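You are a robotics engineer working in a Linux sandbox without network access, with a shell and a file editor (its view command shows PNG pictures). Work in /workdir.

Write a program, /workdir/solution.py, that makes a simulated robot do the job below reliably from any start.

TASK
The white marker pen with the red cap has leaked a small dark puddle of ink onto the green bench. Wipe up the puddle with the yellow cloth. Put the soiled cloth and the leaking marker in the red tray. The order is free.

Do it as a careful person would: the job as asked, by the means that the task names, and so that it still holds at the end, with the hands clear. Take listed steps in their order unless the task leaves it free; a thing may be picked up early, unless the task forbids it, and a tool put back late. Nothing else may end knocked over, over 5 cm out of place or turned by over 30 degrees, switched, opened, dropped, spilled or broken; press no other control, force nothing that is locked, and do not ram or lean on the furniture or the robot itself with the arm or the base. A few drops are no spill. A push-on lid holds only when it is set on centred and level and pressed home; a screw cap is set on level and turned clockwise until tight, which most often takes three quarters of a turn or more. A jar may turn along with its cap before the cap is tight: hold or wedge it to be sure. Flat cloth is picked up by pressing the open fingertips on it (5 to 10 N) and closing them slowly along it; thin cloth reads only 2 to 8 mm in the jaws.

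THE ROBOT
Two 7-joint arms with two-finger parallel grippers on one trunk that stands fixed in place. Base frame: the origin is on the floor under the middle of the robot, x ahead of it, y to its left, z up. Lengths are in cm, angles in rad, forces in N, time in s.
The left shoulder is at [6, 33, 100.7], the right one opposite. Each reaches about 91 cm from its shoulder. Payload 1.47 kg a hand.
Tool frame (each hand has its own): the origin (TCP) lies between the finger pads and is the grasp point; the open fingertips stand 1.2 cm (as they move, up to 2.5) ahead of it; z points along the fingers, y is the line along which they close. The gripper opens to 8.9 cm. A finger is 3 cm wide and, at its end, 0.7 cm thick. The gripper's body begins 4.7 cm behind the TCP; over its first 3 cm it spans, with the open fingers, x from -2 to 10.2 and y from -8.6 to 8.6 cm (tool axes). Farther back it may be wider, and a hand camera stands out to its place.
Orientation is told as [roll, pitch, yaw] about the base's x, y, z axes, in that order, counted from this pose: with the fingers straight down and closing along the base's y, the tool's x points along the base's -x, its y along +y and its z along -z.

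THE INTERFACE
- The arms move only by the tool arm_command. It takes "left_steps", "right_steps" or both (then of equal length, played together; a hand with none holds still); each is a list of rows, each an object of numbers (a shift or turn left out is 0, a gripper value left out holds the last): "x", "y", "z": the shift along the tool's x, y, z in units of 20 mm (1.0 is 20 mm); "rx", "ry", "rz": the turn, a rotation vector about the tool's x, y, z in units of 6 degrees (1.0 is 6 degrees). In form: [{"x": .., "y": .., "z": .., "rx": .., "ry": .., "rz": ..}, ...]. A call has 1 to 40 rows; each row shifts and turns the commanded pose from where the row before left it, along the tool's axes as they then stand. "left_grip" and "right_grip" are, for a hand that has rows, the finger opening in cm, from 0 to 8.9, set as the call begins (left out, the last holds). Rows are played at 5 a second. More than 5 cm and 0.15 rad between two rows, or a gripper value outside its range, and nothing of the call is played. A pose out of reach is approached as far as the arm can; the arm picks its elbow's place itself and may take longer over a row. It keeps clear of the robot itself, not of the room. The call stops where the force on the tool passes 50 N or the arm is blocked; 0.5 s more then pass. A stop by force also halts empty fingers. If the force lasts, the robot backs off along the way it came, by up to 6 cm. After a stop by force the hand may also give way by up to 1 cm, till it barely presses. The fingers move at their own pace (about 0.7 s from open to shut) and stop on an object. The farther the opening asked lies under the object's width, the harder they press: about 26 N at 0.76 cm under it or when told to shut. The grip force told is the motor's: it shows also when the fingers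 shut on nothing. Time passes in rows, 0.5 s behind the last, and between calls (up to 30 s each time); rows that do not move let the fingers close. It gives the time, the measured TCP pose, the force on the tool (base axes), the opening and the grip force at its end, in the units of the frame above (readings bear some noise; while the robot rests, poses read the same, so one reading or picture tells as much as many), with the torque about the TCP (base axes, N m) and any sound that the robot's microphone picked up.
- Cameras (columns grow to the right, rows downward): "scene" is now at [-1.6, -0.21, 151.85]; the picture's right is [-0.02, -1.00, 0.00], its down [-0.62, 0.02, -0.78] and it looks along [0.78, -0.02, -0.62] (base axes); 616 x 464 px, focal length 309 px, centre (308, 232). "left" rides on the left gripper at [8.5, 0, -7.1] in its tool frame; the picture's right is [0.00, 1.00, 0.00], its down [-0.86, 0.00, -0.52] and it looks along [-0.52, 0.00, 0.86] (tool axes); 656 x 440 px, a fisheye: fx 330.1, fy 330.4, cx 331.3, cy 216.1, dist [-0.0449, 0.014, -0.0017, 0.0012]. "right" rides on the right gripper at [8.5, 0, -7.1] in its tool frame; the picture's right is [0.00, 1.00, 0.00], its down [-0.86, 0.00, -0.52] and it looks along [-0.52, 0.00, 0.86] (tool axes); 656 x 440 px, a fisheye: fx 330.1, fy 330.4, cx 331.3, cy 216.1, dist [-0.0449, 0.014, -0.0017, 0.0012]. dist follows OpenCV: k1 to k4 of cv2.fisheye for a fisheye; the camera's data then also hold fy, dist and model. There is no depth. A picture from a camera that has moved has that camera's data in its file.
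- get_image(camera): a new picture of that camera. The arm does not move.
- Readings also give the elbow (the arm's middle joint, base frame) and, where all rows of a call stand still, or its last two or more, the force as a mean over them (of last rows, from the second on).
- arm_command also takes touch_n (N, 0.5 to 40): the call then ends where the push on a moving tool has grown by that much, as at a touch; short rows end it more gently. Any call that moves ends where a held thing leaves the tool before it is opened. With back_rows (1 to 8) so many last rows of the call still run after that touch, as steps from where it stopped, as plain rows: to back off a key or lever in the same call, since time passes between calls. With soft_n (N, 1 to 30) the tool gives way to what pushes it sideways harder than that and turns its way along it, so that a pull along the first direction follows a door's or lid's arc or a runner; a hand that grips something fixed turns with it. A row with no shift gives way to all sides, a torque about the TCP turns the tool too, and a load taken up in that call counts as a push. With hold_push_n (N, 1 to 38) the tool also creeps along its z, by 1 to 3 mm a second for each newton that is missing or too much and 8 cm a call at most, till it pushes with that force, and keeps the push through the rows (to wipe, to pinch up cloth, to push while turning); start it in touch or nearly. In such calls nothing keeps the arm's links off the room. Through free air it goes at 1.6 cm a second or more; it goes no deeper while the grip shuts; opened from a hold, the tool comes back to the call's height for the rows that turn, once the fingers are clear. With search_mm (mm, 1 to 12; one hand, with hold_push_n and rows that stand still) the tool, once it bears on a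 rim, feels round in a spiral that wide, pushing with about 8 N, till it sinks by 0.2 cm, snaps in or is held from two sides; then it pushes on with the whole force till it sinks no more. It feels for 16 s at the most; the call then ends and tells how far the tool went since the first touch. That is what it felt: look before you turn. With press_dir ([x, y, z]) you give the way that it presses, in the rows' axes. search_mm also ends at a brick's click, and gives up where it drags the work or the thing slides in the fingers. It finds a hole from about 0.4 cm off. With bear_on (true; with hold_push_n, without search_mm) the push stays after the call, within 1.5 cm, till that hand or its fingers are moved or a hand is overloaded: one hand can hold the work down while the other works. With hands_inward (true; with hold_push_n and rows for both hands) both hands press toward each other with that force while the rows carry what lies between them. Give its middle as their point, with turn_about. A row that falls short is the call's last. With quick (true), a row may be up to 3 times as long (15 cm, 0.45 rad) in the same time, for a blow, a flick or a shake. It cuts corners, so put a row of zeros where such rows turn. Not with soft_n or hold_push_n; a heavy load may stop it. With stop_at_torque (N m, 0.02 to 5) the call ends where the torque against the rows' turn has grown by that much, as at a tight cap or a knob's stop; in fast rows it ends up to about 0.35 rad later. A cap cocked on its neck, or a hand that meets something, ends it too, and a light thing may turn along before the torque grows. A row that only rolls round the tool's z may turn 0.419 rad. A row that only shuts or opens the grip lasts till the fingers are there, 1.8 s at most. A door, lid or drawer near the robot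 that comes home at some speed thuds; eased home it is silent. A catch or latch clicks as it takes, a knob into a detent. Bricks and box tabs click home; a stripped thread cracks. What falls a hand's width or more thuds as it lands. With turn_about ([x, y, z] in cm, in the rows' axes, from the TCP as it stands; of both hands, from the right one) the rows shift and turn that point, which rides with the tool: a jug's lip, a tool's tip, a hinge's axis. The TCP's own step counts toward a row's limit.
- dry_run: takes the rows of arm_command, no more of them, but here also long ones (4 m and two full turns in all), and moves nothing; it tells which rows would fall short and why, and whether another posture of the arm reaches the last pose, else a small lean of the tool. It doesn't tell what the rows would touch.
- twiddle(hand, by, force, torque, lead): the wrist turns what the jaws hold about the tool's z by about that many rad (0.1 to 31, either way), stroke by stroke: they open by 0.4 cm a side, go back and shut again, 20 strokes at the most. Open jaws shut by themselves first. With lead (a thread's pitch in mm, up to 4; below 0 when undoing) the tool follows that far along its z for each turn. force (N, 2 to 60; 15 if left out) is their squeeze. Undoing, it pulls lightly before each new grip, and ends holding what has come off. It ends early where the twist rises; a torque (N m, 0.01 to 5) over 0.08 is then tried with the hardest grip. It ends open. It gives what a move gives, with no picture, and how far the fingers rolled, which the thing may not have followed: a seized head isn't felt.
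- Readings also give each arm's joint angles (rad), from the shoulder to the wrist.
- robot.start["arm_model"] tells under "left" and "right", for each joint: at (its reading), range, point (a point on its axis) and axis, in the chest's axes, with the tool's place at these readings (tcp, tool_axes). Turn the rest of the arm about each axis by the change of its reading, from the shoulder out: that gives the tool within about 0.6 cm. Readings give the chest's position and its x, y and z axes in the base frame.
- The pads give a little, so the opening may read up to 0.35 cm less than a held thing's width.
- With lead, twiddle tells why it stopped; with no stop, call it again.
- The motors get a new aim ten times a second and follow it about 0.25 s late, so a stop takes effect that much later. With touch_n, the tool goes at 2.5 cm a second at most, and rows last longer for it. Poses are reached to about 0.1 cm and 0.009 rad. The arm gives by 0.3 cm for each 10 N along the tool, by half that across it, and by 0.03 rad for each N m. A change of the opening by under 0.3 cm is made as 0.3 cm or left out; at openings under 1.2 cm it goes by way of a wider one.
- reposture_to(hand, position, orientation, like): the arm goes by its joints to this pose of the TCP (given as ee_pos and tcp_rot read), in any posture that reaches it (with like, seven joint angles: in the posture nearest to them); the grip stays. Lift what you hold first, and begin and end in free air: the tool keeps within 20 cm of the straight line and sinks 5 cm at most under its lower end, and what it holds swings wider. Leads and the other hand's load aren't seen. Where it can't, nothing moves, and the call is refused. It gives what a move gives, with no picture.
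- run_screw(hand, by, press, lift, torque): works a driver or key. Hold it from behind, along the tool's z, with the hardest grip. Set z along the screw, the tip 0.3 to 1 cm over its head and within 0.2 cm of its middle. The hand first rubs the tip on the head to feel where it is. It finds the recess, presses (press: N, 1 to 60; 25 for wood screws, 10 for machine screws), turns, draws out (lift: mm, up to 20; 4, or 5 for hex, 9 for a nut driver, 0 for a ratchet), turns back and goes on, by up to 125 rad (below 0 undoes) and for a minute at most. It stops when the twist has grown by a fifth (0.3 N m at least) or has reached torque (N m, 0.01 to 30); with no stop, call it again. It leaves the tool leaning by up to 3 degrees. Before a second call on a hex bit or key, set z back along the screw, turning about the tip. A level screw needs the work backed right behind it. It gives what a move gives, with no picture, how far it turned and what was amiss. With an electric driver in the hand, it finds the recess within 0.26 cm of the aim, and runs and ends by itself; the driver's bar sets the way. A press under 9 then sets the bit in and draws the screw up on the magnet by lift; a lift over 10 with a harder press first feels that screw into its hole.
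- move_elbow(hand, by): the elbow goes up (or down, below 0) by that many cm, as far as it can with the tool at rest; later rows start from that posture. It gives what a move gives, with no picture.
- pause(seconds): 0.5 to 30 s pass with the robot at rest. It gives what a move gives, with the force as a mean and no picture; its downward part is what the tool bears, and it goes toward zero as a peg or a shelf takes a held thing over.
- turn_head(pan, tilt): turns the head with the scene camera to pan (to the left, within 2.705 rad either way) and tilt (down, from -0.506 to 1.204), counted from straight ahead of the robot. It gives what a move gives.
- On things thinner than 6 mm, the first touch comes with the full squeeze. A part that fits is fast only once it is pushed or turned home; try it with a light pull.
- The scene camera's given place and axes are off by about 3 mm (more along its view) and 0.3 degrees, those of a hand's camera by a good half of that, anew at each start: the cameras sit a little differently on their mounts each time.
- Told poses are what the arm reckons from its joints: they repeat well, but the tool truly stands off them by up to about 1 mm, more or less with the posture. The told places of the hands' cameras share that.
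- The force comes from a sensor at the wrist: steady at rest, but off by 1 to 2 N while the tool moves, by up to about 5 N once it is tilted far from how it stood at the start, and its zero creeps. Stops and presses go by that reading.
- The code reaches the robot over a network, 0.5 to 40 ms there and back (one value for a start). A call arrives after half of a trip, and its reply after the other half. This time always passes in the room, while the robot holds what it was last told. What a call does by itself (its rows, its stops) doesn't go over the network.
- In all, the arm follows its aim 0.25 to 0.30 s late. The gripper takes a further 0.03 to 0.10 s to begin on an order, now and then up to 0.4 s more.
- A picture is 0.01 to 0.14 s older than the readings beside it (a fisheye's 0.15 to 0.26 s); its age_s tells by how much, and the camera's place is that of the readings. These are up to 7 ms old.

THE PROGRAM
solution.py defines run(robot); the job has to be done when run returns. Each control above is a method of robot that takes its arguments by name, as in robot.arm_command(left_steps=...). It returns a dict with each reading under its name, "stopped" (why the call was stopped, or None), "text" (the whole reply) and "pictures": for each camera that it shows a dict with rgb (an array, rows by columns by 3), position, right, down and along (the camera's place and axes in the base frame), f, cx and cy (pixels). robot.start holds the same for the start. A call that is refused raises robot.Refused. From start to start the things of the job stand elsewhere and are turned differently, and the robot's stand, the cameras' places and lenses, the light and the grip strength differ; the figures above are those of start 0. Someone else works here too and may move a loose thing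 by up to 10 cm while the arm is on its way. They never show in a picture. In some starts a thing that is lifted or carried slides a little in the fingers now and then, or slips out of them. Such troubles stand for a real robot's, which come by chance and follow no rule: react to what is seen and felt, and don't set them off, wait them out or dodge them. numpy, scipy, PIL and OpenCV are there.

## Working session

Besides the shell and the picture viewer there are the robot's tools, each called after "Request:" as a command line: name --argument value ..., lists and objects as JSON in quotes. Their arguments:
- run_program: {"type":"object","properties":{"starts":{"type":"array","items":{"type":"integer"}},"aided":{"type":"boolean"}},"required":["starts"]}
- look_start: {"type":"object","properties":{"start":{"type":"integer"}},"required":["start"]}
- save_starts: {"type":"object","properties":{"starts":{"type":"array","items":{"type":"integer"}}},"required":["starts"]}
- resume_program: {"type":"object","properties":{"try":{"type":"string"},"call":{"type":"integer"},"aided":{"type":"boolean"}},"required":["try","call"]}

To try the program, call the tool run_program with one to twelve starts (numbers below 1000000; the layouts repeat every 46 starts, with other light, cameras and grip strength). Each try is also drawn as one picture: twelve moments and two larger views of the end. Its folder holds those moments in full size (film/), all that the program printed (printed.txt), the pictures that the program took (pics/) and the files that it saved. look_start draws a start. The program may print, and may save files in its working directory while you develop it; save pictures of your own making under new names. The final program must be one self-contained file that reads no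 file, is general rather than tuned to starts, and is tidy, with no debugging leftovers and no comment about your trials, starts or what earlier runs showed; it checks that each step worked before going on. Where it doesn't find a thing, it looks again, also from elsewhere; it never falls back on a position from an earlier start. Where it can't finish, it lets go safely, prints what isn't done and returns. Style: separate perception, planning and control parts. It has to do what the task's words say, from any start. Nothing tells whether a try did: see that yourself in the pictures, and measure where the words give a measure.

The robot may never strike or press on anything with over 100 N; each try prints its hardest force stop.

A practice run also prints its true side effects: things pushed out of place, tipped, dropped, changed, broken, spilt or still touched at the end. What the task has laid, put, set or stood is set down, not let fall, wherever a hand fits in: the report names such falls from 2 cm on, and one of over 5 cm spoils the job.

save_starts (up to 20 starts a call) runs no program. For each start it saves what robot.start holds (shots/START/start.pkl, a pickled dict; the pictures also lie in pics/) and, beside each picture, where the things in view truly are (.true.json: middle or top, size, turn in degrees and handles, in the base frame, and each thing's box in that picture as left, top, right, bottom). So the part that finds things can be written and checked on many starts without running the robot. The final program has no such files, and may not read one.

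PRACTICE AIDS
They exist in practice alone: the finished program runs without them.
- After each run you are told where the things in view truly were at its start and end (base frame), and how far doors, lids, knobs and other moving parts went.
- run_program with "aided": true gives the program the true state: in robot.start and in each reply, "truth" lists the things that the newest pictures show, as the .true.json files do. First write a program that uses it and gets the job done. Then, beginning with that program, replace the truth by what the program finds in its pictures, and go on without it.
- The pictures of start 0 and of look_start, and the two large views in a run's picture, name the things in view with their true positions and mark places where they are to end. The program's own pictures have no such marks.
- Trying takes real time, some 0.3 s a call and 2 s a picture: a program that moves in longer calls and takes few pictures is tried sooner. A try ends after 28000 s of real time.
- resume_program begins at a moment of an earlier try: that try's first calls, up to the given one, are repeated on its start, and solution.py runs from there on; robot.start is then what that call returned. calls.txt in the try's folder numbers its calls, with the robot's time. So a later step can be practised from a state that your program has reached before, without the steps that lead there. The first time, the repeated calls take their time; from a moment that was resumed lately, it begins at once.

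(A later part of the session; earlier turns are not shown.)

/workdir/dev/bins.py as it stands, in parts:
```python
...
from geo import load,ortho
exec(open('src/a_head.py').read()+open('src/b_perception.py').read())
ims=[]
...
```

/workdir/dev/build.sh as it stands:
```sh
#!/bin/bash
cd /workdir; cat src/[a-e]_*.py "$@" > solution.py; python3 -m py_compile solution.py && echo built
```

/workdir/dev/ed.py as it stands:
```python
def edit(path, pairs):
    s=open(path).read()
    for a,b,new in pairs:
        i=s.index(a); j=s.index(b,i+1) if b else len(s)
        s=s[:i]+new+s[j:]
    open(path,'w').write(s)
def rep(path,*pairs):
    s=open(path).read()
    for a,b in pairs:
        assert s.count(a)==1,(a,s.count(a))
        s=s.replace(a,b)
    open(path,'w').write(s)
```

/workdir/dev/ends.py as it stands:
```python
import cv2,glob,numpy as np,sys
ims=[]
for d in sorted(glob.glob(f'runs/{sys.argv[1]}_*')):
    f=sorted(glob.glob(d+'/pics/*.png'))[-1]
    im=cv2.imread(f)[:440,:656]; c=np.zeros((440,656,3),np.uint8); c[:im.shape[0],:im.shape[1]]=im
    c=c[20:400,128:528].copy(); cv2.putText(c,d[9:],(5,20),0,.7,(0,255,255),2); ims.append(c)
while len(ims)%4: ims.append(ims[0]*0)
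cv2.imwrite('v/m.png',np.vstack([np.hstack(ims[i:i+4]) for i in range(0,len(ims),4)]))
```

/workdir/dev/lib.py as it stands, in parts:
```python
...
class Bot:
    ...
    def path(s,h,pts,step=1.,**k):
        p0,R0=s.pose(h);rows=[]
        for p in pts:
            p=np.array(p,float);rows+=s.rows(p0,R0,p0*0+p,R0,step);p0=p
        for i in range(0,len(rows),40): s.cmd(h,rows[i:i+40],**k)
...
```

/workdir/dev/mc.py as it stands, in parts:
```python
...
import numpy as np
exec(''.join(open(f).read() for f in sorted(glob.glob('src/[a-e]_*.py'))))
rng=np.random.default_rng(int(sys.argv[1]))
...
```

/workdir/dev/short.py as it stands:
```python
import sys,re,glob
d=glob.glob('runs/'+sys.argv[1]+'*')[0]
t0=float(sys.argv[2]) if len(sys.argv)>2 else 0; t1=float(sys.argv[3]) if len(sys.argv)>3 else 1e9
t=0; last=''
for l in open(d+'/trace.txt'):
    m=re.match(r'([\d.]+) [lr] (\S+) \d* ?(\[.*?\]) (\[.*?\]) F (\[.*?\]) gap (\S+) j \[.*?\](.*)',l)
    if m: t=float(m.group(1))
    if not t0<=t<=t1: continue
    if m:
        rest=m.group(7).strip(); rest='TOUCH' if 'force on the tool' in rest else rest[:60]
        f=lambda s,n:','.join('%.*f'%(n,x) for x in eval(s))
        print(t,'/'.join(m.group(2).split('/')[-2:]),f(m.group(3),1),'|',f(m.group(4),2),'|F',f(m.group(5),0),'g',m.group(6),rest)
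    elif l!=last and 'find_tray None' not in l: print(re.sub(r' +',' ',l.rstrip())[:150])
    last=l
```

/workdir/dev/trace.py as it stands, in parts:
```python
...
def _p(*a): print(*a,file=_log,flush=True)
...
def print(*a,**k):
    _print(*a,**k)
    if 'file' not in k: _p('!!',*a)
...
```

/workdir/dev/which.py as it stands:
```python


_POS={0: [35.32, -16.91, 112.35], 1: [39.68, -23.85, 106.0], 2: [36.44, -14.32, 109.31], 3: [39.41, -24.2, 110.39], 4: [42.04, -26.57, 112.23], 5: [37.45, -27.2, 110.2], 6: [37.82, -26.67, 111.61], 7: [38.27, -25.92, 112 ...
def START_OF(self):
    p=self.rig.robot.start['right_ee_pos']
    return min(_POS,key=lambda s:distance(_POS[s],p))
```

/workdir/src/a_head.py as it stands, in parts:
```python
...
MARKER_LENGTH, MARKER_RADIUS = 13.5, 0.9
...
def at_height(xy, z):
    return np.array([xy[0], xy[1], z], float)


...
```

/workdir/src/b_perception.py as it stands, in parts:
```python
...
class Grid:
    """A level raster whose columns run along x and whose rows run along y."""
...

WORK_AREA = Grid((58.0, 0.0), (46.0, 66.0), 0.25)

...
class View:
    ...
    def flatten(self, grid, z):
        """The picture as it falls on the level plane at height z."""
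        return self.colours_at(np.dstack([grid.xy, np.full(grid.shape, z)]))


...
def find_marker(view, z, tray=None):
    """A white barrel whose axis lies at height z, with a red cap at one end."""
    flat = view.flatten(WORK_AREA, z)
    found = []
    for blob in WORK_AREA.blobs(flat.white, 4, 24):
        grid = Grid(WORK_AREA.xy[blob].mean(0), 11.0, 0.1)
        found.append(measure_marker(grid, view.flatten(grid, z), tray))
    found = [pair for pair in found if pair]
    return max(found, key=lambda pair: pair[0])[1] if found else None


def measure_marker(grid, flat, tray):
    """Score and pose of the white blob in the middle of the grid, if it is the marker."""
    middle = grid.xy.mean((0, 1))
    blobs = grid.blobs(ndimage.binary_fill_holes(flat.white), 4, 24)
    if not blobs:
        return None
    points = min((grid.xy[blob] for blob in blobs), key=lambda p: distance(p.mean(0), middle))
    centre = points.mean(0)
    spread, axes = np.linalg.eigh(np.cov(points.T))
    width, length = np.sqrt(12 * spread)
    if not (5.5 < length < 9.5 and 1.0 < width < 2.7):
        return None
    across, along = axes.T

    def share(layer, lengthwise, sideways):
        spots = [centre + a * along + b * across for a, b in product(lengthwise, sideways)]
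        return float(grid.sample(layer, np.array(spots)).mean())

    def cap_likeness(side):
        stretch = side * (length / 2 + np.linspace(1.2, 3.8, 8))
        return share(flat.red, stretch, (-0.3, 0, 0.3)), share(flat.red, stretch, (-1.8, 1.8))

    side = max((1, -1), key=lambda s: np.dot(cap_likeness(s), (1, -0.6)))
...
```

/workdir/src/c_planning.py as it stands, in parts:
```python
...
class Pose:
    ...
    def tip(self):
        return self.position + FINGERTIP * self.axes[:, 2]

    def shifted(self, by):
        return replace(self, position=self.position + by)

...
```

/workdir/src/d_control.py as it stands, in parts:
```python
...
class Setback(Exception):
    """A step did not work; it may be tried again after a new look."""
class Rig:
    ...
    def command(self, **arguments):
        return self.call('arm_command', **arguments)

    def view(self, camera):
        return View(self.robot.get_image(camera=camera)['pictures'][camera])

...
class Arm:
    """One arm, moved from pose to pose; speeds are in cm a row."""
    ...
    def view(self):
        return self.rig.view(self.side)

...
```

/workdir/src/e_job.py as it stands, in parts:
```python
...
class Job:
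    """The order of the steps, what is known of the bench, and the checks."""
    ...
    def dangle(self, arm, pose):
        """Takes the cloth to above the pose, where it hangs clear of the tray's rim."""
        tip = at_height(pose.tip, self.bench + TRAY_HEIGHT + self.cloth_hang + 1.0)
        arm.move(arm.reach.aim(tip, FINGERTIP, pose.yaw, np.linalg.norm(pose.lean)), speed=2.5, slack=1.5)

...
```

Request:
run_program --starts '[6,13,8,9,10,11]' --aided true

```text
start 6: the program ran to its end; ended at 133 s after 72 calls; force stops 0; side effects: none; picture: runs/016_start6/film.png
truly, at the start (base frame, cm): 
truly, at the end (base frame, cm): 
stow_marker: the tray stood too near the marker

start 13: the program ran to its end; ended at 158 s after 86 calls; force stops 0; side effects: none; picture: runs/016_start13/film.png
truly, at the start (base frame, cm): 
truly, at the end (base frame, cm): 
stow_marker: the tray stood too near the marker

start 8: the program ran to its end; ended at 146 s after 74 calls; force stops 0; side effects: none; picture: runs/016_start8/film.png
truly, at the start (base frame, cm): cleaning cloth middle [66.8, 19.8, 76.1], its own corners [[56.7, 27.8, 76.1], [58.7, 10.2, 76.1], [76.3, 12.0, 76.1], [74.4, 29.6, 76.1]], 100% lying open; reject tray middle [80.0, -17.0, 78.7], turned 0.0 degrees; marker pen middle [64.2, -25.6, 76.9], turned 94.0 degrees; lamp bracket middle [65.4, -49.9, 89.6], turned 83.0 degrees; lamp bracket middle [67.2, -45.6, 84.6], turned 112.0 degrees; lamp bracket middle [68.2, -48.1, 90.0], turned 85.0 degrees; lamp bracket middle [65.6, -46.2, 83.1], turned -26.0 degrees; lamp bracket middle [65.5, -48.9, 84.1], turned -45.0 degrees; lamp bracket middle [69.6, -45.7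, 87.4], turned -99.0 degrees; lamp bracket middle [66.5, -53.4, 86.0], turned -24.0 degrees; lamp bracket middle [65.4, -53.8, 85.3], turned -117.0 degrees; lamp bracket middle [70.8, -46.9, 84.1], turned 6.0 degrees; lamp bracket middle [68.3, -46.5, 79.9], turned 26.0 degrees; lamp bracket middle [67.1, -48.1, 77.8], turned -88.0 degrees; lamp bracket middle [72.5, -44.6, 81.4], turned 176.0 degrees
truly, at the end (base frame, cm): 
stow_marker: the tray stood too near the marker

start 9: the program ran to its end; ended at 117 s after 62 calls; force stops 0; side effects: none; picture: runs/016_start9/film.png
truly, at the start (base frame, cm): cleaning cloth middle [56.8, 19.8, 76.1], its own corners [[46.7, 27.8, 76.1], [48.7, 10.2, 76.1], [66.3, 12.0, 76.1], [64.4, 29.6, 76.1]], 100% lying open; reject tray middle [70.0, -17.0, 78.7], turned 0.0 degrees; marker pen middle [52.0, -32.0, 76.9], turned -20.0 degrees; lamp bracket middle [58.2, -48.1, 90.0], turned 85.0 degrees; lamp bracket middle [55.4, -49.9, 89.6], turned 83.0 degrees; lamp bracket middle [57.2, -45.6, 84.6], turned 112.0 degrees; lamp bracket middle [59.6, -45.7, 87.4], turned -99.0 degrees; lamp bracket middle [55.5, -48.9, 84.1], turned -45.0 degrees; lamp bracket middle [55.6, -46.2, 83.1], turned -26.0 degrees; lamp bracket middle [60.8, -46.9, 84.1], turned 6.0 degrees; lamp bracket middle [56.5, -53.4, 86.0], turned -24.0 degrees; thumb screw middle [59.8, 0.5, 76.8], turned -10.0 degrees; lamp bracket middle [55.4, -53.8, 85.3], turned -117.0 degrees; lamp bracket middle [67.6, -43.4, 87.5], turned -123.0 degrees; thumb screw middle [62.2, 4.2, 76.8], turned 170.0 degrees; lamp bracket middle [58.3, -46.5, 79.9], turned 26.0 degrees
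truly, at the end (base frame, cm):

start 10: the program ran to its end; ended at 165 s after 87 calls; force stops 0; side effects: none; picture: runs/016_start10/film.png
truly, at the start (base frame, cm): cleaning cloth middle [66.8, 19.8, 76.1], its own corners [[56.7, 27.8, 76.1], [58.7, 10.2, 76.1], [76.3, 12.0, 76.1], [74.4, 29.6, 76.1]], 100% lying open; reject tray middle [80.0, -17.0, 78.7], turned 0.0 degrees; marker pen middle [59.1, -22.6, 76.9], turned 103.0 degrees; lamp bracket middle [65.4, -49.9, 89.6], turned 83.0 degrees; lamp bracket middle [67.2, -45.6, 84.6], turned 112.0 degrees; lamp bracket middle [68.2, -48.1, 90.0], turned 85.0 degrees; lamp bracket middle [65.6, -46.2, 83.1], turned -26.0 degrees; lamp bracket middle [65.5, -48.9, 84.1], turned -45.0 degrees; lamp bracket middle [69.6, -45.7, 87.4], turned -99.0 degrees; lamp bracket middle [66.5, -53.4, 86.0], turned -24.0 degrees; thumb screw middle [69.8, 0.5, 76.8], turned -10.0 degrees; lamp bracket middle [70.8, -46.9, 84.1], turned 6.0 degrees; lamp bracket middle [65.4, -53.8, 85.3], turned -117.0 degrees
truly, at the end (base frame, cm): cleaning cloth middle [66.8, 19.8, 76.1], its own corners [[56.7, 27.8, 76.1], [58.7, 10.2, 76.1], [76.3, 12.0, 76.1], [74.4, 29.6, 76.1]], 100% lying open; reject tray middle [80.0, -17.0, 78.7], turned 0.0 degrees; marker pen middle [65.6, -38.4, 76.8], turned 0.0 degrees; lamp bracket middle [67.2, -45.6, 84.6], turned 112.0 degrees; lamp bracket middle [69.6, -45.7, 87.4], turned -99.0 degrees; lamp bracket middle [68.2, -48.1, 90.0], turned 85.0 degrees; lamp bracket middle [77.6, -43.4, 87.5], turned -123.0 degrees; lamp bracket middle [65.6, -46.2, 83.1], turned -26.0 degrees; lamp bracket middle [72.5, -44.6, 81.4], turned 176.0 degrees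; lamp bracket middle [70.8, -46.9, 84.1], turned 6.0 degrees; lamp bracket middle [65.4, -49.9, 89.6], turned 83.0 degrees; lamp bracket middle [78.9, -45.8, 88.7], turned -76.0 degrees; lamp bracket middle [77.8, -45.8, 84.3], turned -1.0 degrees; lamp bracket middle [65.5, -48.9, 84.1], turned -45.0 degrees; lamp bracket middle [68.3, -46.5, 79.9], turned 26.0 degrees; lamp bracket middle [74.3, -47.5, 84.7], turned -33.0 degrees
stow_marker: the marker is no longer where it was
stow_marker: the marker is no longer where it was
stow_marker: the marker is no longer where it was
stow_marker: the marker is no longer where it was
stow_marker: the marker is no longer where it was
stow_marker: the marker is no longer where it was
stow_marker: the marker is no longer where it was
stow_marker: the marker is no longer where it was

start 11: the program ran to its end; ended at 133 s after 68 calls; force stops 0; side effects: none; picture: runs/016_start11/film.png
truly, at the start (base frame, cm): cleaning cloth middle [66.8, 14.8, 76.1], its own corners [[56.7, 22.8, 76.1], [58.7, 5.2, 76.1], [76.3, 7.0, 76.1], [74.4, 24.6, 76.1]], 100% lying open; reject tray middle [80.0, -22.0, 78.7], turned 0.0 degrees; marker pen middle [61.6, -29.0, 76.9], turned 128.0 degrees; lamp bracket middle [67.2, -50.6, 84.6], turned 112.0 degrees; thumb screw middle [69.8, -4.5, 76.8], turned -10.0 degrees; lamp bracket middle [65.4, -54.9, 89.6], turned 83.0 degrees; lamp bracket middle [65.6, -51.2, 83.1], turned -26.0 degrees; lamp bracket middle [68.2, -53.1, 90.0], turned 85.0 degrees; lamp bracket middle [69.6, -50.7, 87.4], turned -99.0 degrees
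truly, at the end (base frame, cm):
```

```bash
cd /workdir; for s in 6 13 8 9 10 11; do echo == $s; python3 dev/short.py 016_start$s | cut -c1-170 | awk '/^HOOK /{print} /TRUTH/{f=1} f' | grep -E 'HOOK|TRUTH|find_marker |plan_rolling|plan_marker_grasp|plan_tray|slide|set_opening|!!' | head -24;  python3 dev/short.py 016_start$s | grep find_tray | tail -1; done
```

```text
== 6
HOOK front 0.6
TRUTH []
HOOK END
HOOK END
 > find_marker [ 63.34 -18.21] -88.8
 > find_marker [ 63.34 -18.21] -88.8
 > plan_marker_grasp None
 > plan_tray_push ['[ 60.8 -17.12 81.53] yaw 0 lean [0. 0.]', '[ 64.6 -17.12 81.53] yaw 0 lean [0. 0.]']
!! stow_marker: the tray stood too near the marker
 > find_marker [ 63.35 -18.2 ] -89.1
 > find_marker [ 63.35 -18.2 ] -89.1
 > plan_marker_grasp [ 62.35 -13.76 79.38] yaw -91 lean [ 21. -10.] stroke None
 > find_marker [ 63.63 -18.22] -88.5
117.1 pick_up_marker/set_opening 62.7,-13.8,79.3 | 0.37,-0.16,-1.62 |F -0,-0,-0 g 1.67 
128.1 release/set_opening 71.8,-15.7,80.0 | -0.00,-0.18,0.00 |F -0,0,-0 g 2.95 
 > find_marker [ 74.41 -16.4 ] 177.7
 > find_tray [ 77.11 -17.18] 0.0
== 13
HOOK tray 0.6
TRUTH [('reject tray', [70.0, -12.0, 78.7], 0.0), ('marker pen', [64.9, -22.1, 76.8], 1.0)]
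HOOK END
HOOK END
 > find_marker [ 64.18 -22.6 ] -2.2
 > find_marker [ 64.18 -22.6 ] -2.2
 > plan_marker_grasp None
 > plan_tray_push ['[ 69.44 -24.92 81.54] yaw -91 lean [0. 0.]', '[ 69.51 -21.12 81.54] yaw -91 lean [0. 0.]']
!! stow_marker: the tray stood too near the marker
 > find_marker [ 64.43 -22.24] -0.4
 > find_marker [ 64.43 -22.24] -0.4
 > plan_marker_grasp [ 64.42 -23.07 79.17] yaw -180 lean [ 0. 21.] stroke None
 > find_marker [ 64.67 -22.04] 1.0
143.0 pick_up_marker/set_opening 64.5,-22.9,79.1 | -0.36,-0.00,3.13 |F -0,-0,-0 g 1.68 
152.5 release/set_opening 69.9,-11.4,79.8 | -0.00,0.01,3.12 |F -0,-0,-0 g 2.96 
 > find_marker [ 68.26 -11.9 ] 178.2
 > find_tray [69.65 -9.9 ] -1.0
== 8
HOOK alley 2.4
TRUTH [('reject tray', [80.0, -17.0, 78.7], 0.0), ('marker pen', [80.1, -28.7, 76.8], 1.0)]
HOOK END
HOOK END
 > find_marker [ 80.07 -28.83] 0.3
 > find_marker [ 80.07 -28.83] 0.3
 > plan_marker_grasp None
 > plan_tray_push ['[ 79.74 -29.83 81.51] yaw -91 lean [9. 1.]', '[ 79.81 -26.03 81.51] yaw -91 lean [9. 1.]']
!! stow_marker: the tray stood too near the marker
 > find_marker [ 80.06 -28.65] 0.0
 > find_marker [ 80.06 -28.65] 0.0
 > plan_marker_grasp [ 79.67 -29.12 79.18] yaw -181 lean [10. 12.] stroke None
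 > find_marker [ 80.08 -28.77] 0.3
126.0 pick_up_marker/set_opening 79.6,-29.3,79.1 | -0.21,0.17,3.10 |F 0,0,1 g 1.67 
140.3 release/set_opening 83.7,-14.9,80.0 | 0.43,0.17,-1.49 |F -0,0,1 g 2.94 
 > find_marker [ 86.41 -16.37] 89.2
 > find_tray [ 80.21 -14.85] 0.0
== 9
HOOK bin 2.2
TRUTH [('reject tray', [70.0, -17.0, 78.7], 0.0), ('marker pen', [55.7, -37.5, 76.8], -179.0)]
HOOK END
HOOK END
 > find_marker [ 55.92 -37.37] -179.5
 > find_marker [ 55.92 -37.37] -179.5
 > plan_marker_grasp [ 50.91 -36.44 79.45] yaw -176 lean [ 21. -20.] stroke None
 > find_marker [ 55.49 -37.49] -180.0
100.6 pick_up_marker/set_opening 50.9,-36.6,79.3 | 0.38,0.33,-3.00 |F 0,0,0 g 1.77 
111.2 release/set_opening 65.8,-15.3,80.2 | -0.00,0.35,3.14 |F 0,-0,0 g 2.97 
 > find_marker [ 72.09 -14.59] -179.8
 > find_tray [ 70.36 -16.77] 0.0
== 10
HOOK bin 1.3
TRUTH [('reject tray', [80.0, -17.0, 78.7], 0.0), ('marker pen', [65.6, -38.4, 76.8], 0.0)]
HOOK END
HOOK END
 > find_marker [ 65.12 -38.21] -0.0
 > find_marker [ 65.12 -38.21] -0.0
 > plan_marker_grasp None
 > plan_rolling [ 65.12 -36.44 79.77] yaw -90 lean [ -0. -32.] stroke [1.63422118e-04 1.84804809e+00]
 > find_marker None
!! stow_marker: the marker is no longer where it was
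 > find_marker [ 65.07 -38.47] -0.2
 > find_marker [ 65.07 -38.47] -0.2
 > plan_marker_grasp None
 > plan_rolling [ 65.07 -36.44 79.61] yaw -90 lean [ -0. -32.] stroke [0.00422733 1.29362676]
 > find_marker None
!! stow_marker: the marker is no longer where it was
 > find_marker [ 65.18 -38.21] -0.1
 > find_marker [ 65.18 -38.21] -0.1
 > plan_marker_grasp None
 > plan_rolling [ 65.18 -36.44 79.77] yaw -90 lean [ -0. -32.] stroke [0.00271468 1.8480461 ]
 > find_marker None
!! stow_marker: the marker is no longer where it was
 > find_marker [ 65.11 -38.2 ] 0.1
 > find_marker [ 65.11 -38.2 ] 0.1
 > find_tray [ 79.79 -17.07] 0.0
== 11
HOOK tray 1.5
TRUTH [('reject tray', [80.0, -22.0, 78.7], 0.0), ('marker pen', [67.9, -38.8, 76.9], -9.0)]
HOOK END
HOOK END
 > find_marker [ 68.17 -38.52] -8.8
 > find_marker [ 68.17 -38.52] -8.8
 > plan_marker_grasp [ 68.21 -38.22 78.94] yaw -189 lean [-1. -9.] stroke None
 > find_marker [ 67.58 -38.91] -9.4
114.5 pick_up_marker/set_opening 68.2,-38.6,79.0 | 0.16,0.00,2.99 |F 0,0,0 g 1.67 
126.6 release/set_opening 76.7,-22.9,79.6 | -0.07,-0.00,1.57 |F 0,0,0 g 3.03 
 > find_marker [ 76.99 -19.91] 89.6
 > find_tray [ 79.86 -21.63] 0.0
```

```bash
cd /workdir; ls runs/016_start10/pics/*.png | tail -8; cat dev/m.py; n=$(ls runs/016_start10/pics/*.png | tail -2 | xargs -n1 basename | cut -c1-3 | tr '\n' ' '); python3 dev/m.py 016_start10 $n
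```

```text
runs/016_start10/pics/084_right.png
runs/016_start10/pics/087_right.png
runs/016_start10/pics/091_right.png
runs/016_start10/pics/094_right.png
runs/016_start10/pics/098_right.png
runs/016_start10/pics/102_right.png
runs/016_start10/pics/105_right.png
runs/016_start10/pics/109_right.png
import sys,cv2,numpy as np,glob,os
def mont(files,out='/workdir/v/m.png',cols=3,sc=1.0):
    ims=[]
    for f in files:
        im=cv2.imread(f); c=np.zeros((464,656,3),np.uint8); im=im[:464,:656]; c[:im.shape[0],:im.shape[1]]=im
        cv2.putText(c,'/'.join(f.split('/')[-3::2]),(10,25),0,.7,(0,255,255),2); ims.append(cv2.resize(c,None,fx=sc,fy=sc,interpolation=cv2.INTER_AREA))
    while len(ims)%cols: ims.append(ims[0]*0)
    cv2.imwrite(out,np.vstack([np.hstack(ims[i:i+cols]) for i in range(0,len(ims),cols)]))
if __name__=='__main__':
    run=glob.glob(f'/workdir/runs/{sys.argv[1]}*')[0]
    sc=float(os.environ.get('SC',0.75)); cols=int(os.environ.get('COLS',3))
    fs=sorted(glob.glob(run+'/pics/*.png'))[3:]
    if len(sys.argv)>2: fs=[f for f in fs if os.path.basename(f)[:3] in ['%03d'%int(a) for a in sys.argv[2:]]]
    mont(fs,sc=sc,cols=cols)
```

View /workdir/v/m.png

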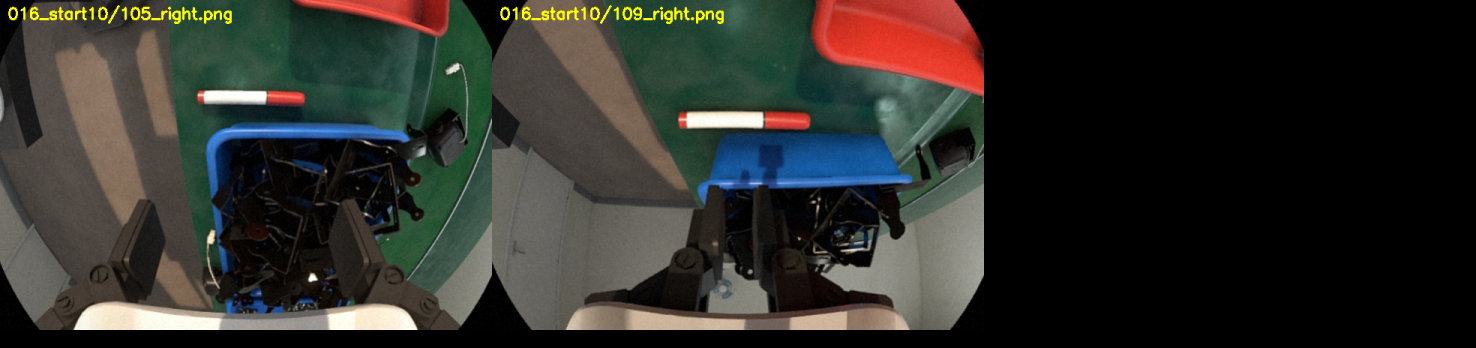

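```bash
cd /workdir; python3 - <<'E'
import sys; sys.path.insert(0,'dev')
from ed import *
import glob,json,numpy as np,cv2
def load(f):
    d=json.load(open(f.replace('.png','.json'))); d['rgb']=cv2.imread(f)[:,:,::-1]; return d
def test():
    g={}; exec(''.join(open(f).read() for f in sorted(glob.glob('src/[a-e]_*.py'))),g)
    v=g['View'](load('runs/016_start10/pics/109_right.png'))
    flat=v.flatten(g['WORK_AREA'],76.9)
    for b in g['WORK_AREA'].blobs(flat.white,3,60):
        p=g['WORK_AREA'].xy[b]; print(p.mean(0),len(p)/16,np.sqrt(12*np.linalg.eigvalsh(np.cov(p.T))))
    print(g['find_marker'](v,76.9))
test()
rep('src/b_perception.py',
('''    for blob in WORK_AREA.blobs(flat.white, 4, 24):
        grid = Grid(WORK_AREA.xy[blob].mean(0), 11.0, 0.1)
        found.append(measure_marker(grid, view.flatten(grid, z), tray))
''','''    for blob in WORK_AREA.blobs(flat.white, 4, 32):
        grid = Grid(WORK_AREA.xy[blob].mean(0), 11.0, 0.1)
        found.append(measure_marker(grid, view, z, tray))
'''),
('''def measure_marker(grid, flat, tray):
    """Score and pose of the white blob in the middle of the grid, if it is the marker."""
    middle = grid.xy.mean((0, 1))
    blobs = grid.blobs(ndimage.binary_fill_holes(flat.white), 4, 24)
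''','''def measure_marker(grid, view, z, tray):
    """Score and pose of the white blob in the middle of the grid, if it is the marker."""
    flat, middle = view.flatten(grid, z), grid.xy.mean((0, 1))
    blobs = grid.blobs(ndimage.binary_fill_holes(flat.white), 4, 32)
'''),
('''    width, length = np.sqrt(12 * spread)
    if not (5.5 < length < 9.5 and 1.0 < width < 2.7):
        return None
    across, along = axes.T
''','''    width, length = np.sqrt(12 * spread)
    across, along = axes.T
    widening = np.hypot(1.0, (centre - view.position[:2]) @ across / (view.position[2] - z))
    if not (5.5 < length < 9.5 and 1.0 < width < 2 * MARKER_RADIUS * widening + 0.9):
        return None
'''),
("spots = [centre + a * along + b * across for a, b in product(lengthwise, sideways)]","spots = [centre + a * along + b * widening * across for a, b in product(lengthwise, sideways)]"),
)
test()
E
ls dev
```

```text
[ 55.44672131 -50.77868852] 3.8125 [ 0.44351125 15.22444172]
[ 63.33134921 -38.37367725] 23.625 [2.91926925 8.00484851]
[ 49.1875     -26.34558824] 4.25 [1.65724125 6.43172473]
None
[ 55.44672131 -50.77868852] 3.8125 [ 0.44351125 15.22444172]
[ 63.33134921 -38.37367725] 23.625 [2.91926925 8.00484851]
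[ 49.1875     -26.34558824] 4.25 [1.65724125 6.43172473]
Marker(centre=array([ 65.19211882, -38.34405639]), angle=-0.013809136169394404)
bins.py
build.sh
e1.py
e2.py
e3.py
e4.py
ed.py
ends.py
geo.py
hook_marker.py
hook_tray.py
inks.py
lib.py
log.py
m.py
mc.py
short.py
stats.py
tl.py
tp.py
trace.py
which.py
```

```bash
cd /workdir; cp -r src keep/src_v4a; cat > dev/hook_cloth.py <<'E'


# ---- dev hook: troubles with the cloth
def _case(self): return START_OF(self)%8
def _once(self,k):
    if _case(self)==k and not getattr(self,'_did',False):
        self._did=True; _p('HOOK',k); return True
def _drop(self):
    arm=self.worker
    self.rig.command(**{f'{arm.side}_steps':[{}]*4,f'{arm.side}_grip':3.0})
    self.rig.command(**{f'{arm.side}_steps':[{}]*4,f'{arm.side}_grip':0.0})
    _p('HOOK END')
def _hook(name,before=None,after=None):
    f=getattr(Job,name)
    def g(self,*a):
        if before: before(self,*a)
        r=f(self,*a)
        if after: after(self,r)
        return r
    g.__name__=name; setattr(Job,name,g)
def _raise(): raise Setback('hook')
_hook('line_up_on_puddle',before=lambda s:_once(s,0) and _drop(s),after=lambda s,r:(_once(s,1) and _drop(s),_once(s,4) and _raise()))
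_slide=Arm.slide
def _s(arm,spots,**k):
    if _once(_JOB[0],2):
        _slide(arm,spots[:1],**k); _drop(_JOB[0]); _slide(arm,spots[1:],**k)
    else: _slide(arm,spots,**k)
Arm.slide=_s
def _half(s):
    if _once(s,3):
        arm=s.worker; p=arm.pose
        spot=s.tray.centre+(-10,4)
        s.dangle(arm,p.shifted(at_height(spot-p.tip[:2],0))); _drop(s)
    if _once(s,5): _raise()
_hook('lay_cloth_in_tray',before=_half)
_pp=plan_pinch
def plan_pinch(reach,*a):
    if reach is _JOB[0].worker.reach and _once(_JOB[0],6): return None
    return _pp(reach,*a)
_sm=Job.stow_marker
def _sm2(s):
    if _once(s,7): s.to_do.discard('putting the marker in the tray'); return
    _sm(s)
_sm2.__name__='stow_marker'; Job.stow_marker=_sm2
_JOB=[]
def run(robot):
    _JOB.append(Job(robot)); _JOB[0].run()
E
dev/build.sh dev/trace.py dev/which.py dev/hook_cloth.py
```

```text
built
```

Request:
run_program --starts '[24,25,26,27,28,29,30,31]' --aided true

```text
start 24: the program ran to its end; ended at 229 s after 135 calls; force stops 0; side effects: none; picture: runs/017_start24/film.png
truly, at the start (base frame, cm): cleaning cloth middle [66.8, 19.8, 76.1], its own corners [[56.7, 27.8, 76.1], [58.7, 10.2, 76.1], [76.3, 12.0, 76.1], [74.4, 29.6, 76.1]], 100% lying open; reject tray middle [80.0, -17.0, 78.7], turned 0.0 degrees; marker pen middle [61.2, -30.6, 76.9], turned -10.0 degrees; lamp bracket middle [65.4, -49.9, 89.6], turned 83.0 degrees; lamp bracket middle [68.2, -48.1, 90.0], turned 85.0 degrees; lamp bracket middle [67.2, -45.6, 84.6], turned 112.0 degrees; lamp bracket middle [65.5, -48.9, 84.1], turned -45.0 degrees; lamp bracket middle [65.6, -46.2, 83.1], turned -26.0 degrees; lamp bracket middle [69.6, -45.7, 87.4], turned -99.0 degrees; lamp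 bracket middle [66.5, -53.4, 86.0], turned -24.0 degrees; lamp bracket middle [70.8, -46.9, 84.1], turned 6.0 degrees; lamp bracket middle [65.4, -53.8, 85.3], turned -117.0 degrees; lamp bracket middle [68.3, -46.5, 79.9], turned 26.0 degrees; lamp bracket middle [72.5, -44.6, 81.4], turned 176.0 degrees; lamp bracket middle [67.1, -48.1, 77.8], turned -88.0 degrees; lamp bracket middle [77.6, -43.4, 87.5], turned -123.0 degrees
truly, at the end (base frame, cm): 
stow_marker: the right hand missed the marker
stow_marker: the marker slipped out of the right hand
stow_marker: the marker is no longer where it was
stow_marker: the marker is no longer where it was
use_and_stow_cloth: the cloth slipped out of the right hand
done

start 25: the program ran to its end; ended at 169 s after 99 calls; force stops 0; side effects: none; picture: runs/017_start25/film.png
truly, at the start (base frame, cm): cleaning cloth middle [61.8, 19.8, 76.1], its own corners [[51.7, 27.8, 76.1], [53.7, 10.2, 76.1], [71.3, 12.0, 76.1], [69.4, 29.6, 76.1]], 100% lying open; reject tray middle [75.0, -17.0, 78.7], turned 0.0 degrees; marker pen middle [56.2, -29.3, 76.9], turned 59.0 degrees; lamp bracket middle [62.2, -45.6, 84.6], turned 112.0 degrees; lamp bracket middle [63.2, -48.1, 90.0], turned 85.0 degrees; lamp bracket middle [60.4, -49.9, 89.6], turned 83.0 degrees; lamp bracket middle [64.6, -45.7, 87.4], turned -99.0 degrees; lamp bracket middle [60.6, -46.2, 83.1], turned -26.0 degrees; lamp bracket middle [60.5, -48.9, 84.1], turned -45.0 degrees; lamp bracket middle [65.8, -46.9, 84.1], turned 6.0 degrees; lamp bracket middle [61.5, -53.4, 86.0], turned -24.0 degrees; lamp bracket middle [67.5, -44.6, 81.4], turned 176.0 degrees; lamp bracket middle [72.6, -43.4, 87.5], turned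 -123.0 degrees; lamp bracket middle [63.3, -46.5, 79.9], turned 26.0 degrees; lamp bracket middle [60.4, -53.8, 85.3], turned -117.0 degrees; thumb screw middle [64.8, 0.5, 76.8], turned -10.0 degrees
truly, at the end (base frame, cm): 
use_and_stow_cloth: the cloth slipped out of the right hand
done

start 26: the program ran to its end; ended at 148 s after 80 calls; force stops 0; side effects: none; picture: runs/017_start26/film.png
truly, at the start (base frame, cm): cleaning cloth middle [56.8, 14.8, 76.1], its own corners [[46.7, 22.8, 76.1], [48.7, 5.2, 76.1], [66.3, 7.0, 76.1], [64.4, 24.6, 76.1]], 100% lying open; reject tray middle [70.0, -22.0, 78.7], turned 0.0 degrees; marker pen middle [64.5, -38.2, 76.9], turned 151.0 degrees; lamp bracket middle [57.2, -50.6, 84.6], turned 112.0 degrees; lamp bracket middle [58.2, -53.1, 90.0], turned 85.0 degrees; lamp bracket middle [59.6, -50.7, 87.4], turned -99.0 degrees; lamp bracket middle [55.4, -54.9, 89.6], turned 83.0 degrees; lamp bracket middle [55.6, -51.2, 83.1], turned -26.0 degrees; lamp bracket middle [55.5, -53.9, 84.1], turned -45.0 degrees; lamp bracket middle [60.8, -51.9, 84.1], turned 6.0 degrees; thumb screw middle [59.8, -4.5, 76.8], turned -10.0 degrees; lamp bracket middle [67.6, -48.4, 87.5], turned -123.0 degrees; lamp bracket middle [62.5, -49.6, 81.4], turned 176.0 degrees; thumb screw middle [62.2, -0.8, 76.8], turned 170.0 degrees; lamp bracket middle [56.5, -58.4, 86.0], turned -24.0 degrees; lamp bracket middle [58.3, -51.5, 79.9], turned 26.0 degrees
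truly, at the end (base frame, cm): 
done

start 27: the program ran to its end; ended at 196 s after 112 calls; force stops 0; side effects: none; picture: runs/017_start27/film.png
truly, at the start (base frame, cm): 
truly, at the end (base frame, cm): 
truly, parts that move: belt speed dial turns from -45 (shut) to 45 (open) degrees: 0 at the start, 0 to 0 on the way, 0 at the end; belt stop button slides from 0 (shut) to 4 (open) mm: -0 at the start, -0 to -0 on the way, -0 at the end
use_and_stow_cloth: the cloth slipped out of the right hand
use_and_stow_cloth: no clear pinch on the cloth
use_and_stow_cloth: no clear pinch on the cloth
done

start 28: the program ran to its end; ended at 187 s after 103 calls; force stops 0; side effects: none; picture: runs/017_start28/film.png
truly, at the start (base frame, cm): 
truly, at the end (base frame, cm): 
use_and_stow_cloth: hook
done

start 29: the program ran to its end; ended at 177 s after 100 calls; force stops 0; side effects: none; picture: runs/017_start29/film.png
truly, at the start (base frame, cm): cleaning cloth middle [61.8, 19.8, 76.1], its own corners [[51.7, 27.8, 76.1], [53.7, 10.2, 76.1], [71.3, 12.0, 76.1], [69.4, 29.6, 76.1]], 100% lying open; reject tray middle [75.0, -17.0, 78.7], turned 0.0 degrees; marker pen middle [53.4, -26.3, 76.9], turned -92.0 degrees; lamp bracket middle [60.4, -49.9, 89.6], turned 83.0 degrees; lamp bracket middle [62.2, -45.6, 84.6], turned 112.0 degrees; lamp bracket middle [63.2, -48.1, 90.0], turned 85.0 degrees; lamp bracket middle [60.6, -46.2, 83.1], turned -26.0 degrees; lamp bracket middle [64.6, -45.7, 87.4], turned -99.0 degrees; lamp bracket middle [60.5, -48.9, 84.1], turned -45.0 degrees; lamp bracket middle [65.8, -46.9, 84.1], turned 6.0 degrees; lamp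 bracket middle [61.5, -53.4, 86.0], turned -24.0 degrees; lamp bracket middle [60.4, -53.8, 85.3], turned -117.0 degrees; lamp bracket middle [63.3, -46.5, 79.9], turned 26.0 degrees; lamp bracket middle [67.5, -44.6, 81.4], turned 176.0 degrees; lamp bracket middle [62.1, -48.1, 77.8], turned -88.0 degrees; lamp bracket middle [72.6, -43.4, 87.5], turned -123.0 degrees
truly, at the end (base frame, cm): 
use_and_stow_cloth: hook
done

start 30: the program ran to its end; ended at 195 s after 108 calls; force stops 0; side effects: none; picture: runs/017_start30/film.png
truly, at the start (base frame, cm): cleaning cloth middle [61.8, 14.8, 76.1], its own corners [[51.7, 22.8, 76.1], [53.7, 5.2, 76.1], [71.3, 7.0, 76.1], [69.4, 24.6, 76.1]], 100% lying open; reject tray middle [75.0, -22.0, 78.7], turned 0.0 degrees; marker pen middle [56.8, -34.4, 76.9], turned -79.0 degrees; thumb screw middle [64.8, -4.5, 76.8], turned -10.0 degrees; thumb screw middle [67.2, -0.8, 76.8], turned 170.0 degrees; thumb screw middle [67.8, -6.0, 76.8], turned 60.0 degrees
truly, at the end (base frame, cm): 
truly, parts that move: belt speed dial turns from -45 (shut) to 45 (open) degrees: 0 at the start, 0 to 0 on the way, 0 at the end; belt stop button slides from 0 (shut) to 4 (open) mm: -0 at the start, -0 to -0 on the way, -0 at the end; belt start button slides from 0 (shut) to 4 (open) mm: -0 at the start, -0 to -0 on the way, -0 at the end; belt power switch turns from 0 (shut) to 90 (open) degrees: 0 at the start, 0 to 0 on the way, 0 at the end
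done

start 31: the program ran to its end; ended at 133 s after 78 calls; force stops 0; side effects: none; picture: runs/017_start31/film.png
truly, at the start (base frame, cm): cleaning cloth middle [61.8, 14.8, 76.1], its own corners [[51.7, 22.8, 76.1], [53.7, 5.2, 76.1], [71.3, 7.0, 76.1], [69.4, 24.6, 76.1]], 100% lying open; reject tray middle [75.0, -22.0, 78.7], turned 0.0 degrees; marker pen middle [64.7, -39.6, 76.9], turned 172.0 degrees; lamp bracket middle [62.2, -50.6, 84.6], turned 112.0 degrees; lamp bracket middle [63.2, -53.1, 90.0], turned 85.0 degrees; lamp bracket middle [60.4, -54.9, 89.6], turned 83.0 degrees; lamp bracket middle [64.6, -50.7, 87.4], turned -99.0 degrees; lamp bracket middle [60.6, -51.2, 83.1], turned -26.0 degrees; lamp bracket middle [60.5, -53.9, 84.1], turned -45.0 degrees; lamp bracket middle [65.8, -51.9, 84.1], turned 6.0 degrees; lamp bracket middle [67.5, -49.6, 81.4], turned 176.0 degrees; lamp bracket middle [61.5, -58.4, 86.0], turned -24.0 degrees; lamp bracket middle [72.6, -48.4, 87.5], turned -123.0 degrees; lamp bracket middle [63.3, -51.5, 79.9], turned 26.0 degrees; lamp bracket middle [60.4, -58.8, 85.3], turned -117.0 degrees; lamp bracket middle [62.1, -53.1, 77.8], turned -88.0 degrees
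truly, at the end (base frame, cm): 
done
```

```bash
cd /workdir; python3 dev/ends.py 017; python3 dev/short.py 017_start24 0 130 | cut -c1-150 | grep -v 'find_tray' | grep -v find_cloth | sed -n '8,70p'
```

```text
14.1 travel/move 61.5,-21.0,82.9 | 0.00,0.00,-0.29 |F -0,0,0 g 2.96 
17.9 feel_bench/feel 61.5,-21.1,78.6 | 0.00,0.00,-0.29 |F -1,0,0 g 2.96 TOUCH
18.9 feel_bench/feel 61.4,-21.1,78.6 | 0.00,0.00,-0.29 |F -1,0,0 g 2.96 TOUCH
 > find_marker [ 61.09 -30.45] -10.8
21.5 travel/move 61.4,-21.0,97.0 | -0.00,0.00,-0.29 |F -1,0,-1 g 2.96 
22.8 travel/move 61.2,-30.4,100.2 | 0.00,-0.00,-0.29 |F -0,0,-0 g 8.87 
 > find_marker [ 61.17 -30.59] -10.3
 > find_marker [ 61.17 -30.59] -10.3
 > plan_marker_grasp [ 61.17 -30.59 78.56] yaw -190 lean [0. 0.] stroke None
29.3 travel/move 61.2,-30.6,97.5 | 0.00,0.00,-2.85 |F -0,0,-0 g 2.96 
30.7 travel/move 61.2,-30.5,97.0 | -0.00,0.00,2.96 |F -0,0,-0 g 2.96 
31.6 travel/move 61.2,-30.7,91.6 | 0.00,-0.00,2.96 |F -0,-0,0 g 2.96 
 > find_marker [ 60.92 -30.45] -10.2
33.3 come_down/move 61.1,-30.4,86.5 | 0.00,-0.00,2.96 |F -0,0,0 g 2.96 
36.6 come_down/feel 61.2,-30.6,79.5 | 0.00,-0.00,2.96 |F -0,0,-0 g 2.96 
38.7 come_down/feel 61.2,-30.6,78.5 | 0.00,-0.00,2.96 |F -1,0,0 g 2.96 TOUCH
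39.7 come_down/feel 61.2,-30.6,78.5 | 0.00,-0.00,2.96 |F -1,0,0 g 2.96 TOUCH
40.9 pick_up_marker/set_opening 61.2,-30.6,78.5 | 0.00,-0.00,2.96 |F -0,0,-0 g 0.0 
!! stow_marker: the right hand missed the marker
44.0 free_hands 61.1,-30.6,97.1 | 0.00,0.00,2.96 |F 0,0,-1 g 2.99 
45.3 travel/move 60.9,-30.4,100.1 | 0.00,0.00,2.96 |F -0,-0,-1 g 8.87 
 > find_marker [ 62.19 -24.85] 9.4
 > find_marker [ 62.19 -24.85] 9.4
 > plan_marker_grasp [ 62.19 -24.85 78.56] yaw -171 lean [0. 0.] stroke None
48.0 travel/move 62.2,-24.8,97.1 | 0.00,-0.00,-2.98 |F 0,0,-0 g 2.96 
49.0 travel/move 62.2,-24.9,91.6 | 0.00,0.00,-2.98 |F 0,0,0 g 2.96 
 > find_marker [ 62.14 -24.77] 9.7
50.6 come_down/move 62.2,-24.8,86.6 | 0.00,0.00,-2.97 |F -0,0,-0 g 2.96 
54.2 come_down/feel 62.1,-24.7,79.4 | 0.00,-0.00,-2.98 |F 0,-0,-0 g 2.96 
56.1 come_down/feel 62.1,-24.8,78.5 | 0.00,-0.00,-2.98 |F -0,0,-0 g 2.96 TOUCH
57.1 come_down/feel 62.1,-24.8,78.5 | 0.00,-0.00,-2.98 |F -0,0,0 g 2.96 TOUCH
58.5 pick_up_marker/set_opening 62.2,-24.8,78.5 | 0.00,0.00,-2.98 |F -0,-0,1 g 1.63 
 > find_marker_shift -0.5
60.0 pick_up_marker/move 62.1,-24.8,84.5 | 0.00,0.00,-2.98 |F 0,0,-1 g 0.0 stopped in row 4 (right hand): the held thing left the tool;
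61.1 pick_up_marker/move 62.1,-24.8,84.5 | 0.00,0.00,-2.98 |F 0,0,-0 g 0.0 
!! stow_marker: the marker slipped out of the right hand
63.5 free_hands 62.1,-24.8,97.1 | 0.00,0.00,-2.98 |F -0,0,-0 g 2.99 
64.8 travel/move 62.1,-24.8,100.1 | 0.00,0.00,-2.98 |F -0,-0,-0 g 8.87 
 > find_marker [ 61.06 -24.81] 9.4
 > find_marker [ 61.06 -24.81] 9.4
 > plan_marker_grasp [ 61.06 -24.81 78.56] yaw -171 lean [0. 0.] stroke None
67.6 travel/move 61.1,-24.7,97.1 | 0.00,0.00,-2.98 |F 0,0,-0 g 2.96 
68.5 travel/move 61.0,-24.8,91.6 | -0.01,-0.00,-2.98 |F -0,0,0 g 2.96 
 > find_marker None
!! stow_marker: the marker is no longer where it was
69.9 free_hands 61.0,-24.9,97.1 | -0.01,-0.00,-2.98 |F -0,-0,-1 g 2.96 
71.2 travel/move 61.1,-24.8,100.2 | 0.00,0.00,-2.98 |F 0,0,-0 g 8.87 
 > find_marker [ 61.05 -24.78] 8.6
 > find_marker [ 61.05 -24.78] 8.6
 > plan_marker_grasp [ 61.05 -24.78 78.56] yaw -171 lean [0. 0.] stroke None
73.4 travel/move 61.1,-24.8,97.1 | 0.00,-0.01,-2.99 |F -0,0,0 g 2.96 
74.4 travel/move 61.1,-24.7,91.6 | 0.00,0.00,-2.99 |F -0,0,-0 g 2.96 
 > find_marker None
!! stow_marker: the marker is no longer where it was
75.8 free_hands 61.0,-24.7,97.1 | 0.00,0.00,-2.99 |F 0,-0,-0 g 2.96 
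77.1 travel/move 61.0,-24.8,100.1 | -0.00,0.00,-2.99 |F -0,0,-0 g 8.87 
 > find_marker [ 61.03 -24.78] 8.8
 > find_marker [ 61.03 -24.78] 8.8
 > plan_marker_grasp [ 61.03 -24.78 78.56] yaw -171 lean [0. 0.] stroke None
79.9 travel/move 61.0,-24.7,97.1 | 0.00,0.00,-2.99 |F -0,0,-0 g 2.96 
80.9 travel/move 61.1,-24.8,91.6 | 0.00,-0.00,-3.00 |F -0,0,-0 g 2.96 
 > find_marker [ 61.1 -24.77] 9.1
82.5 come_down/move 61.0,-24.8,86.7 | 0.00,0.00,-2.99 |F 0,0,0 g 2.96 
```

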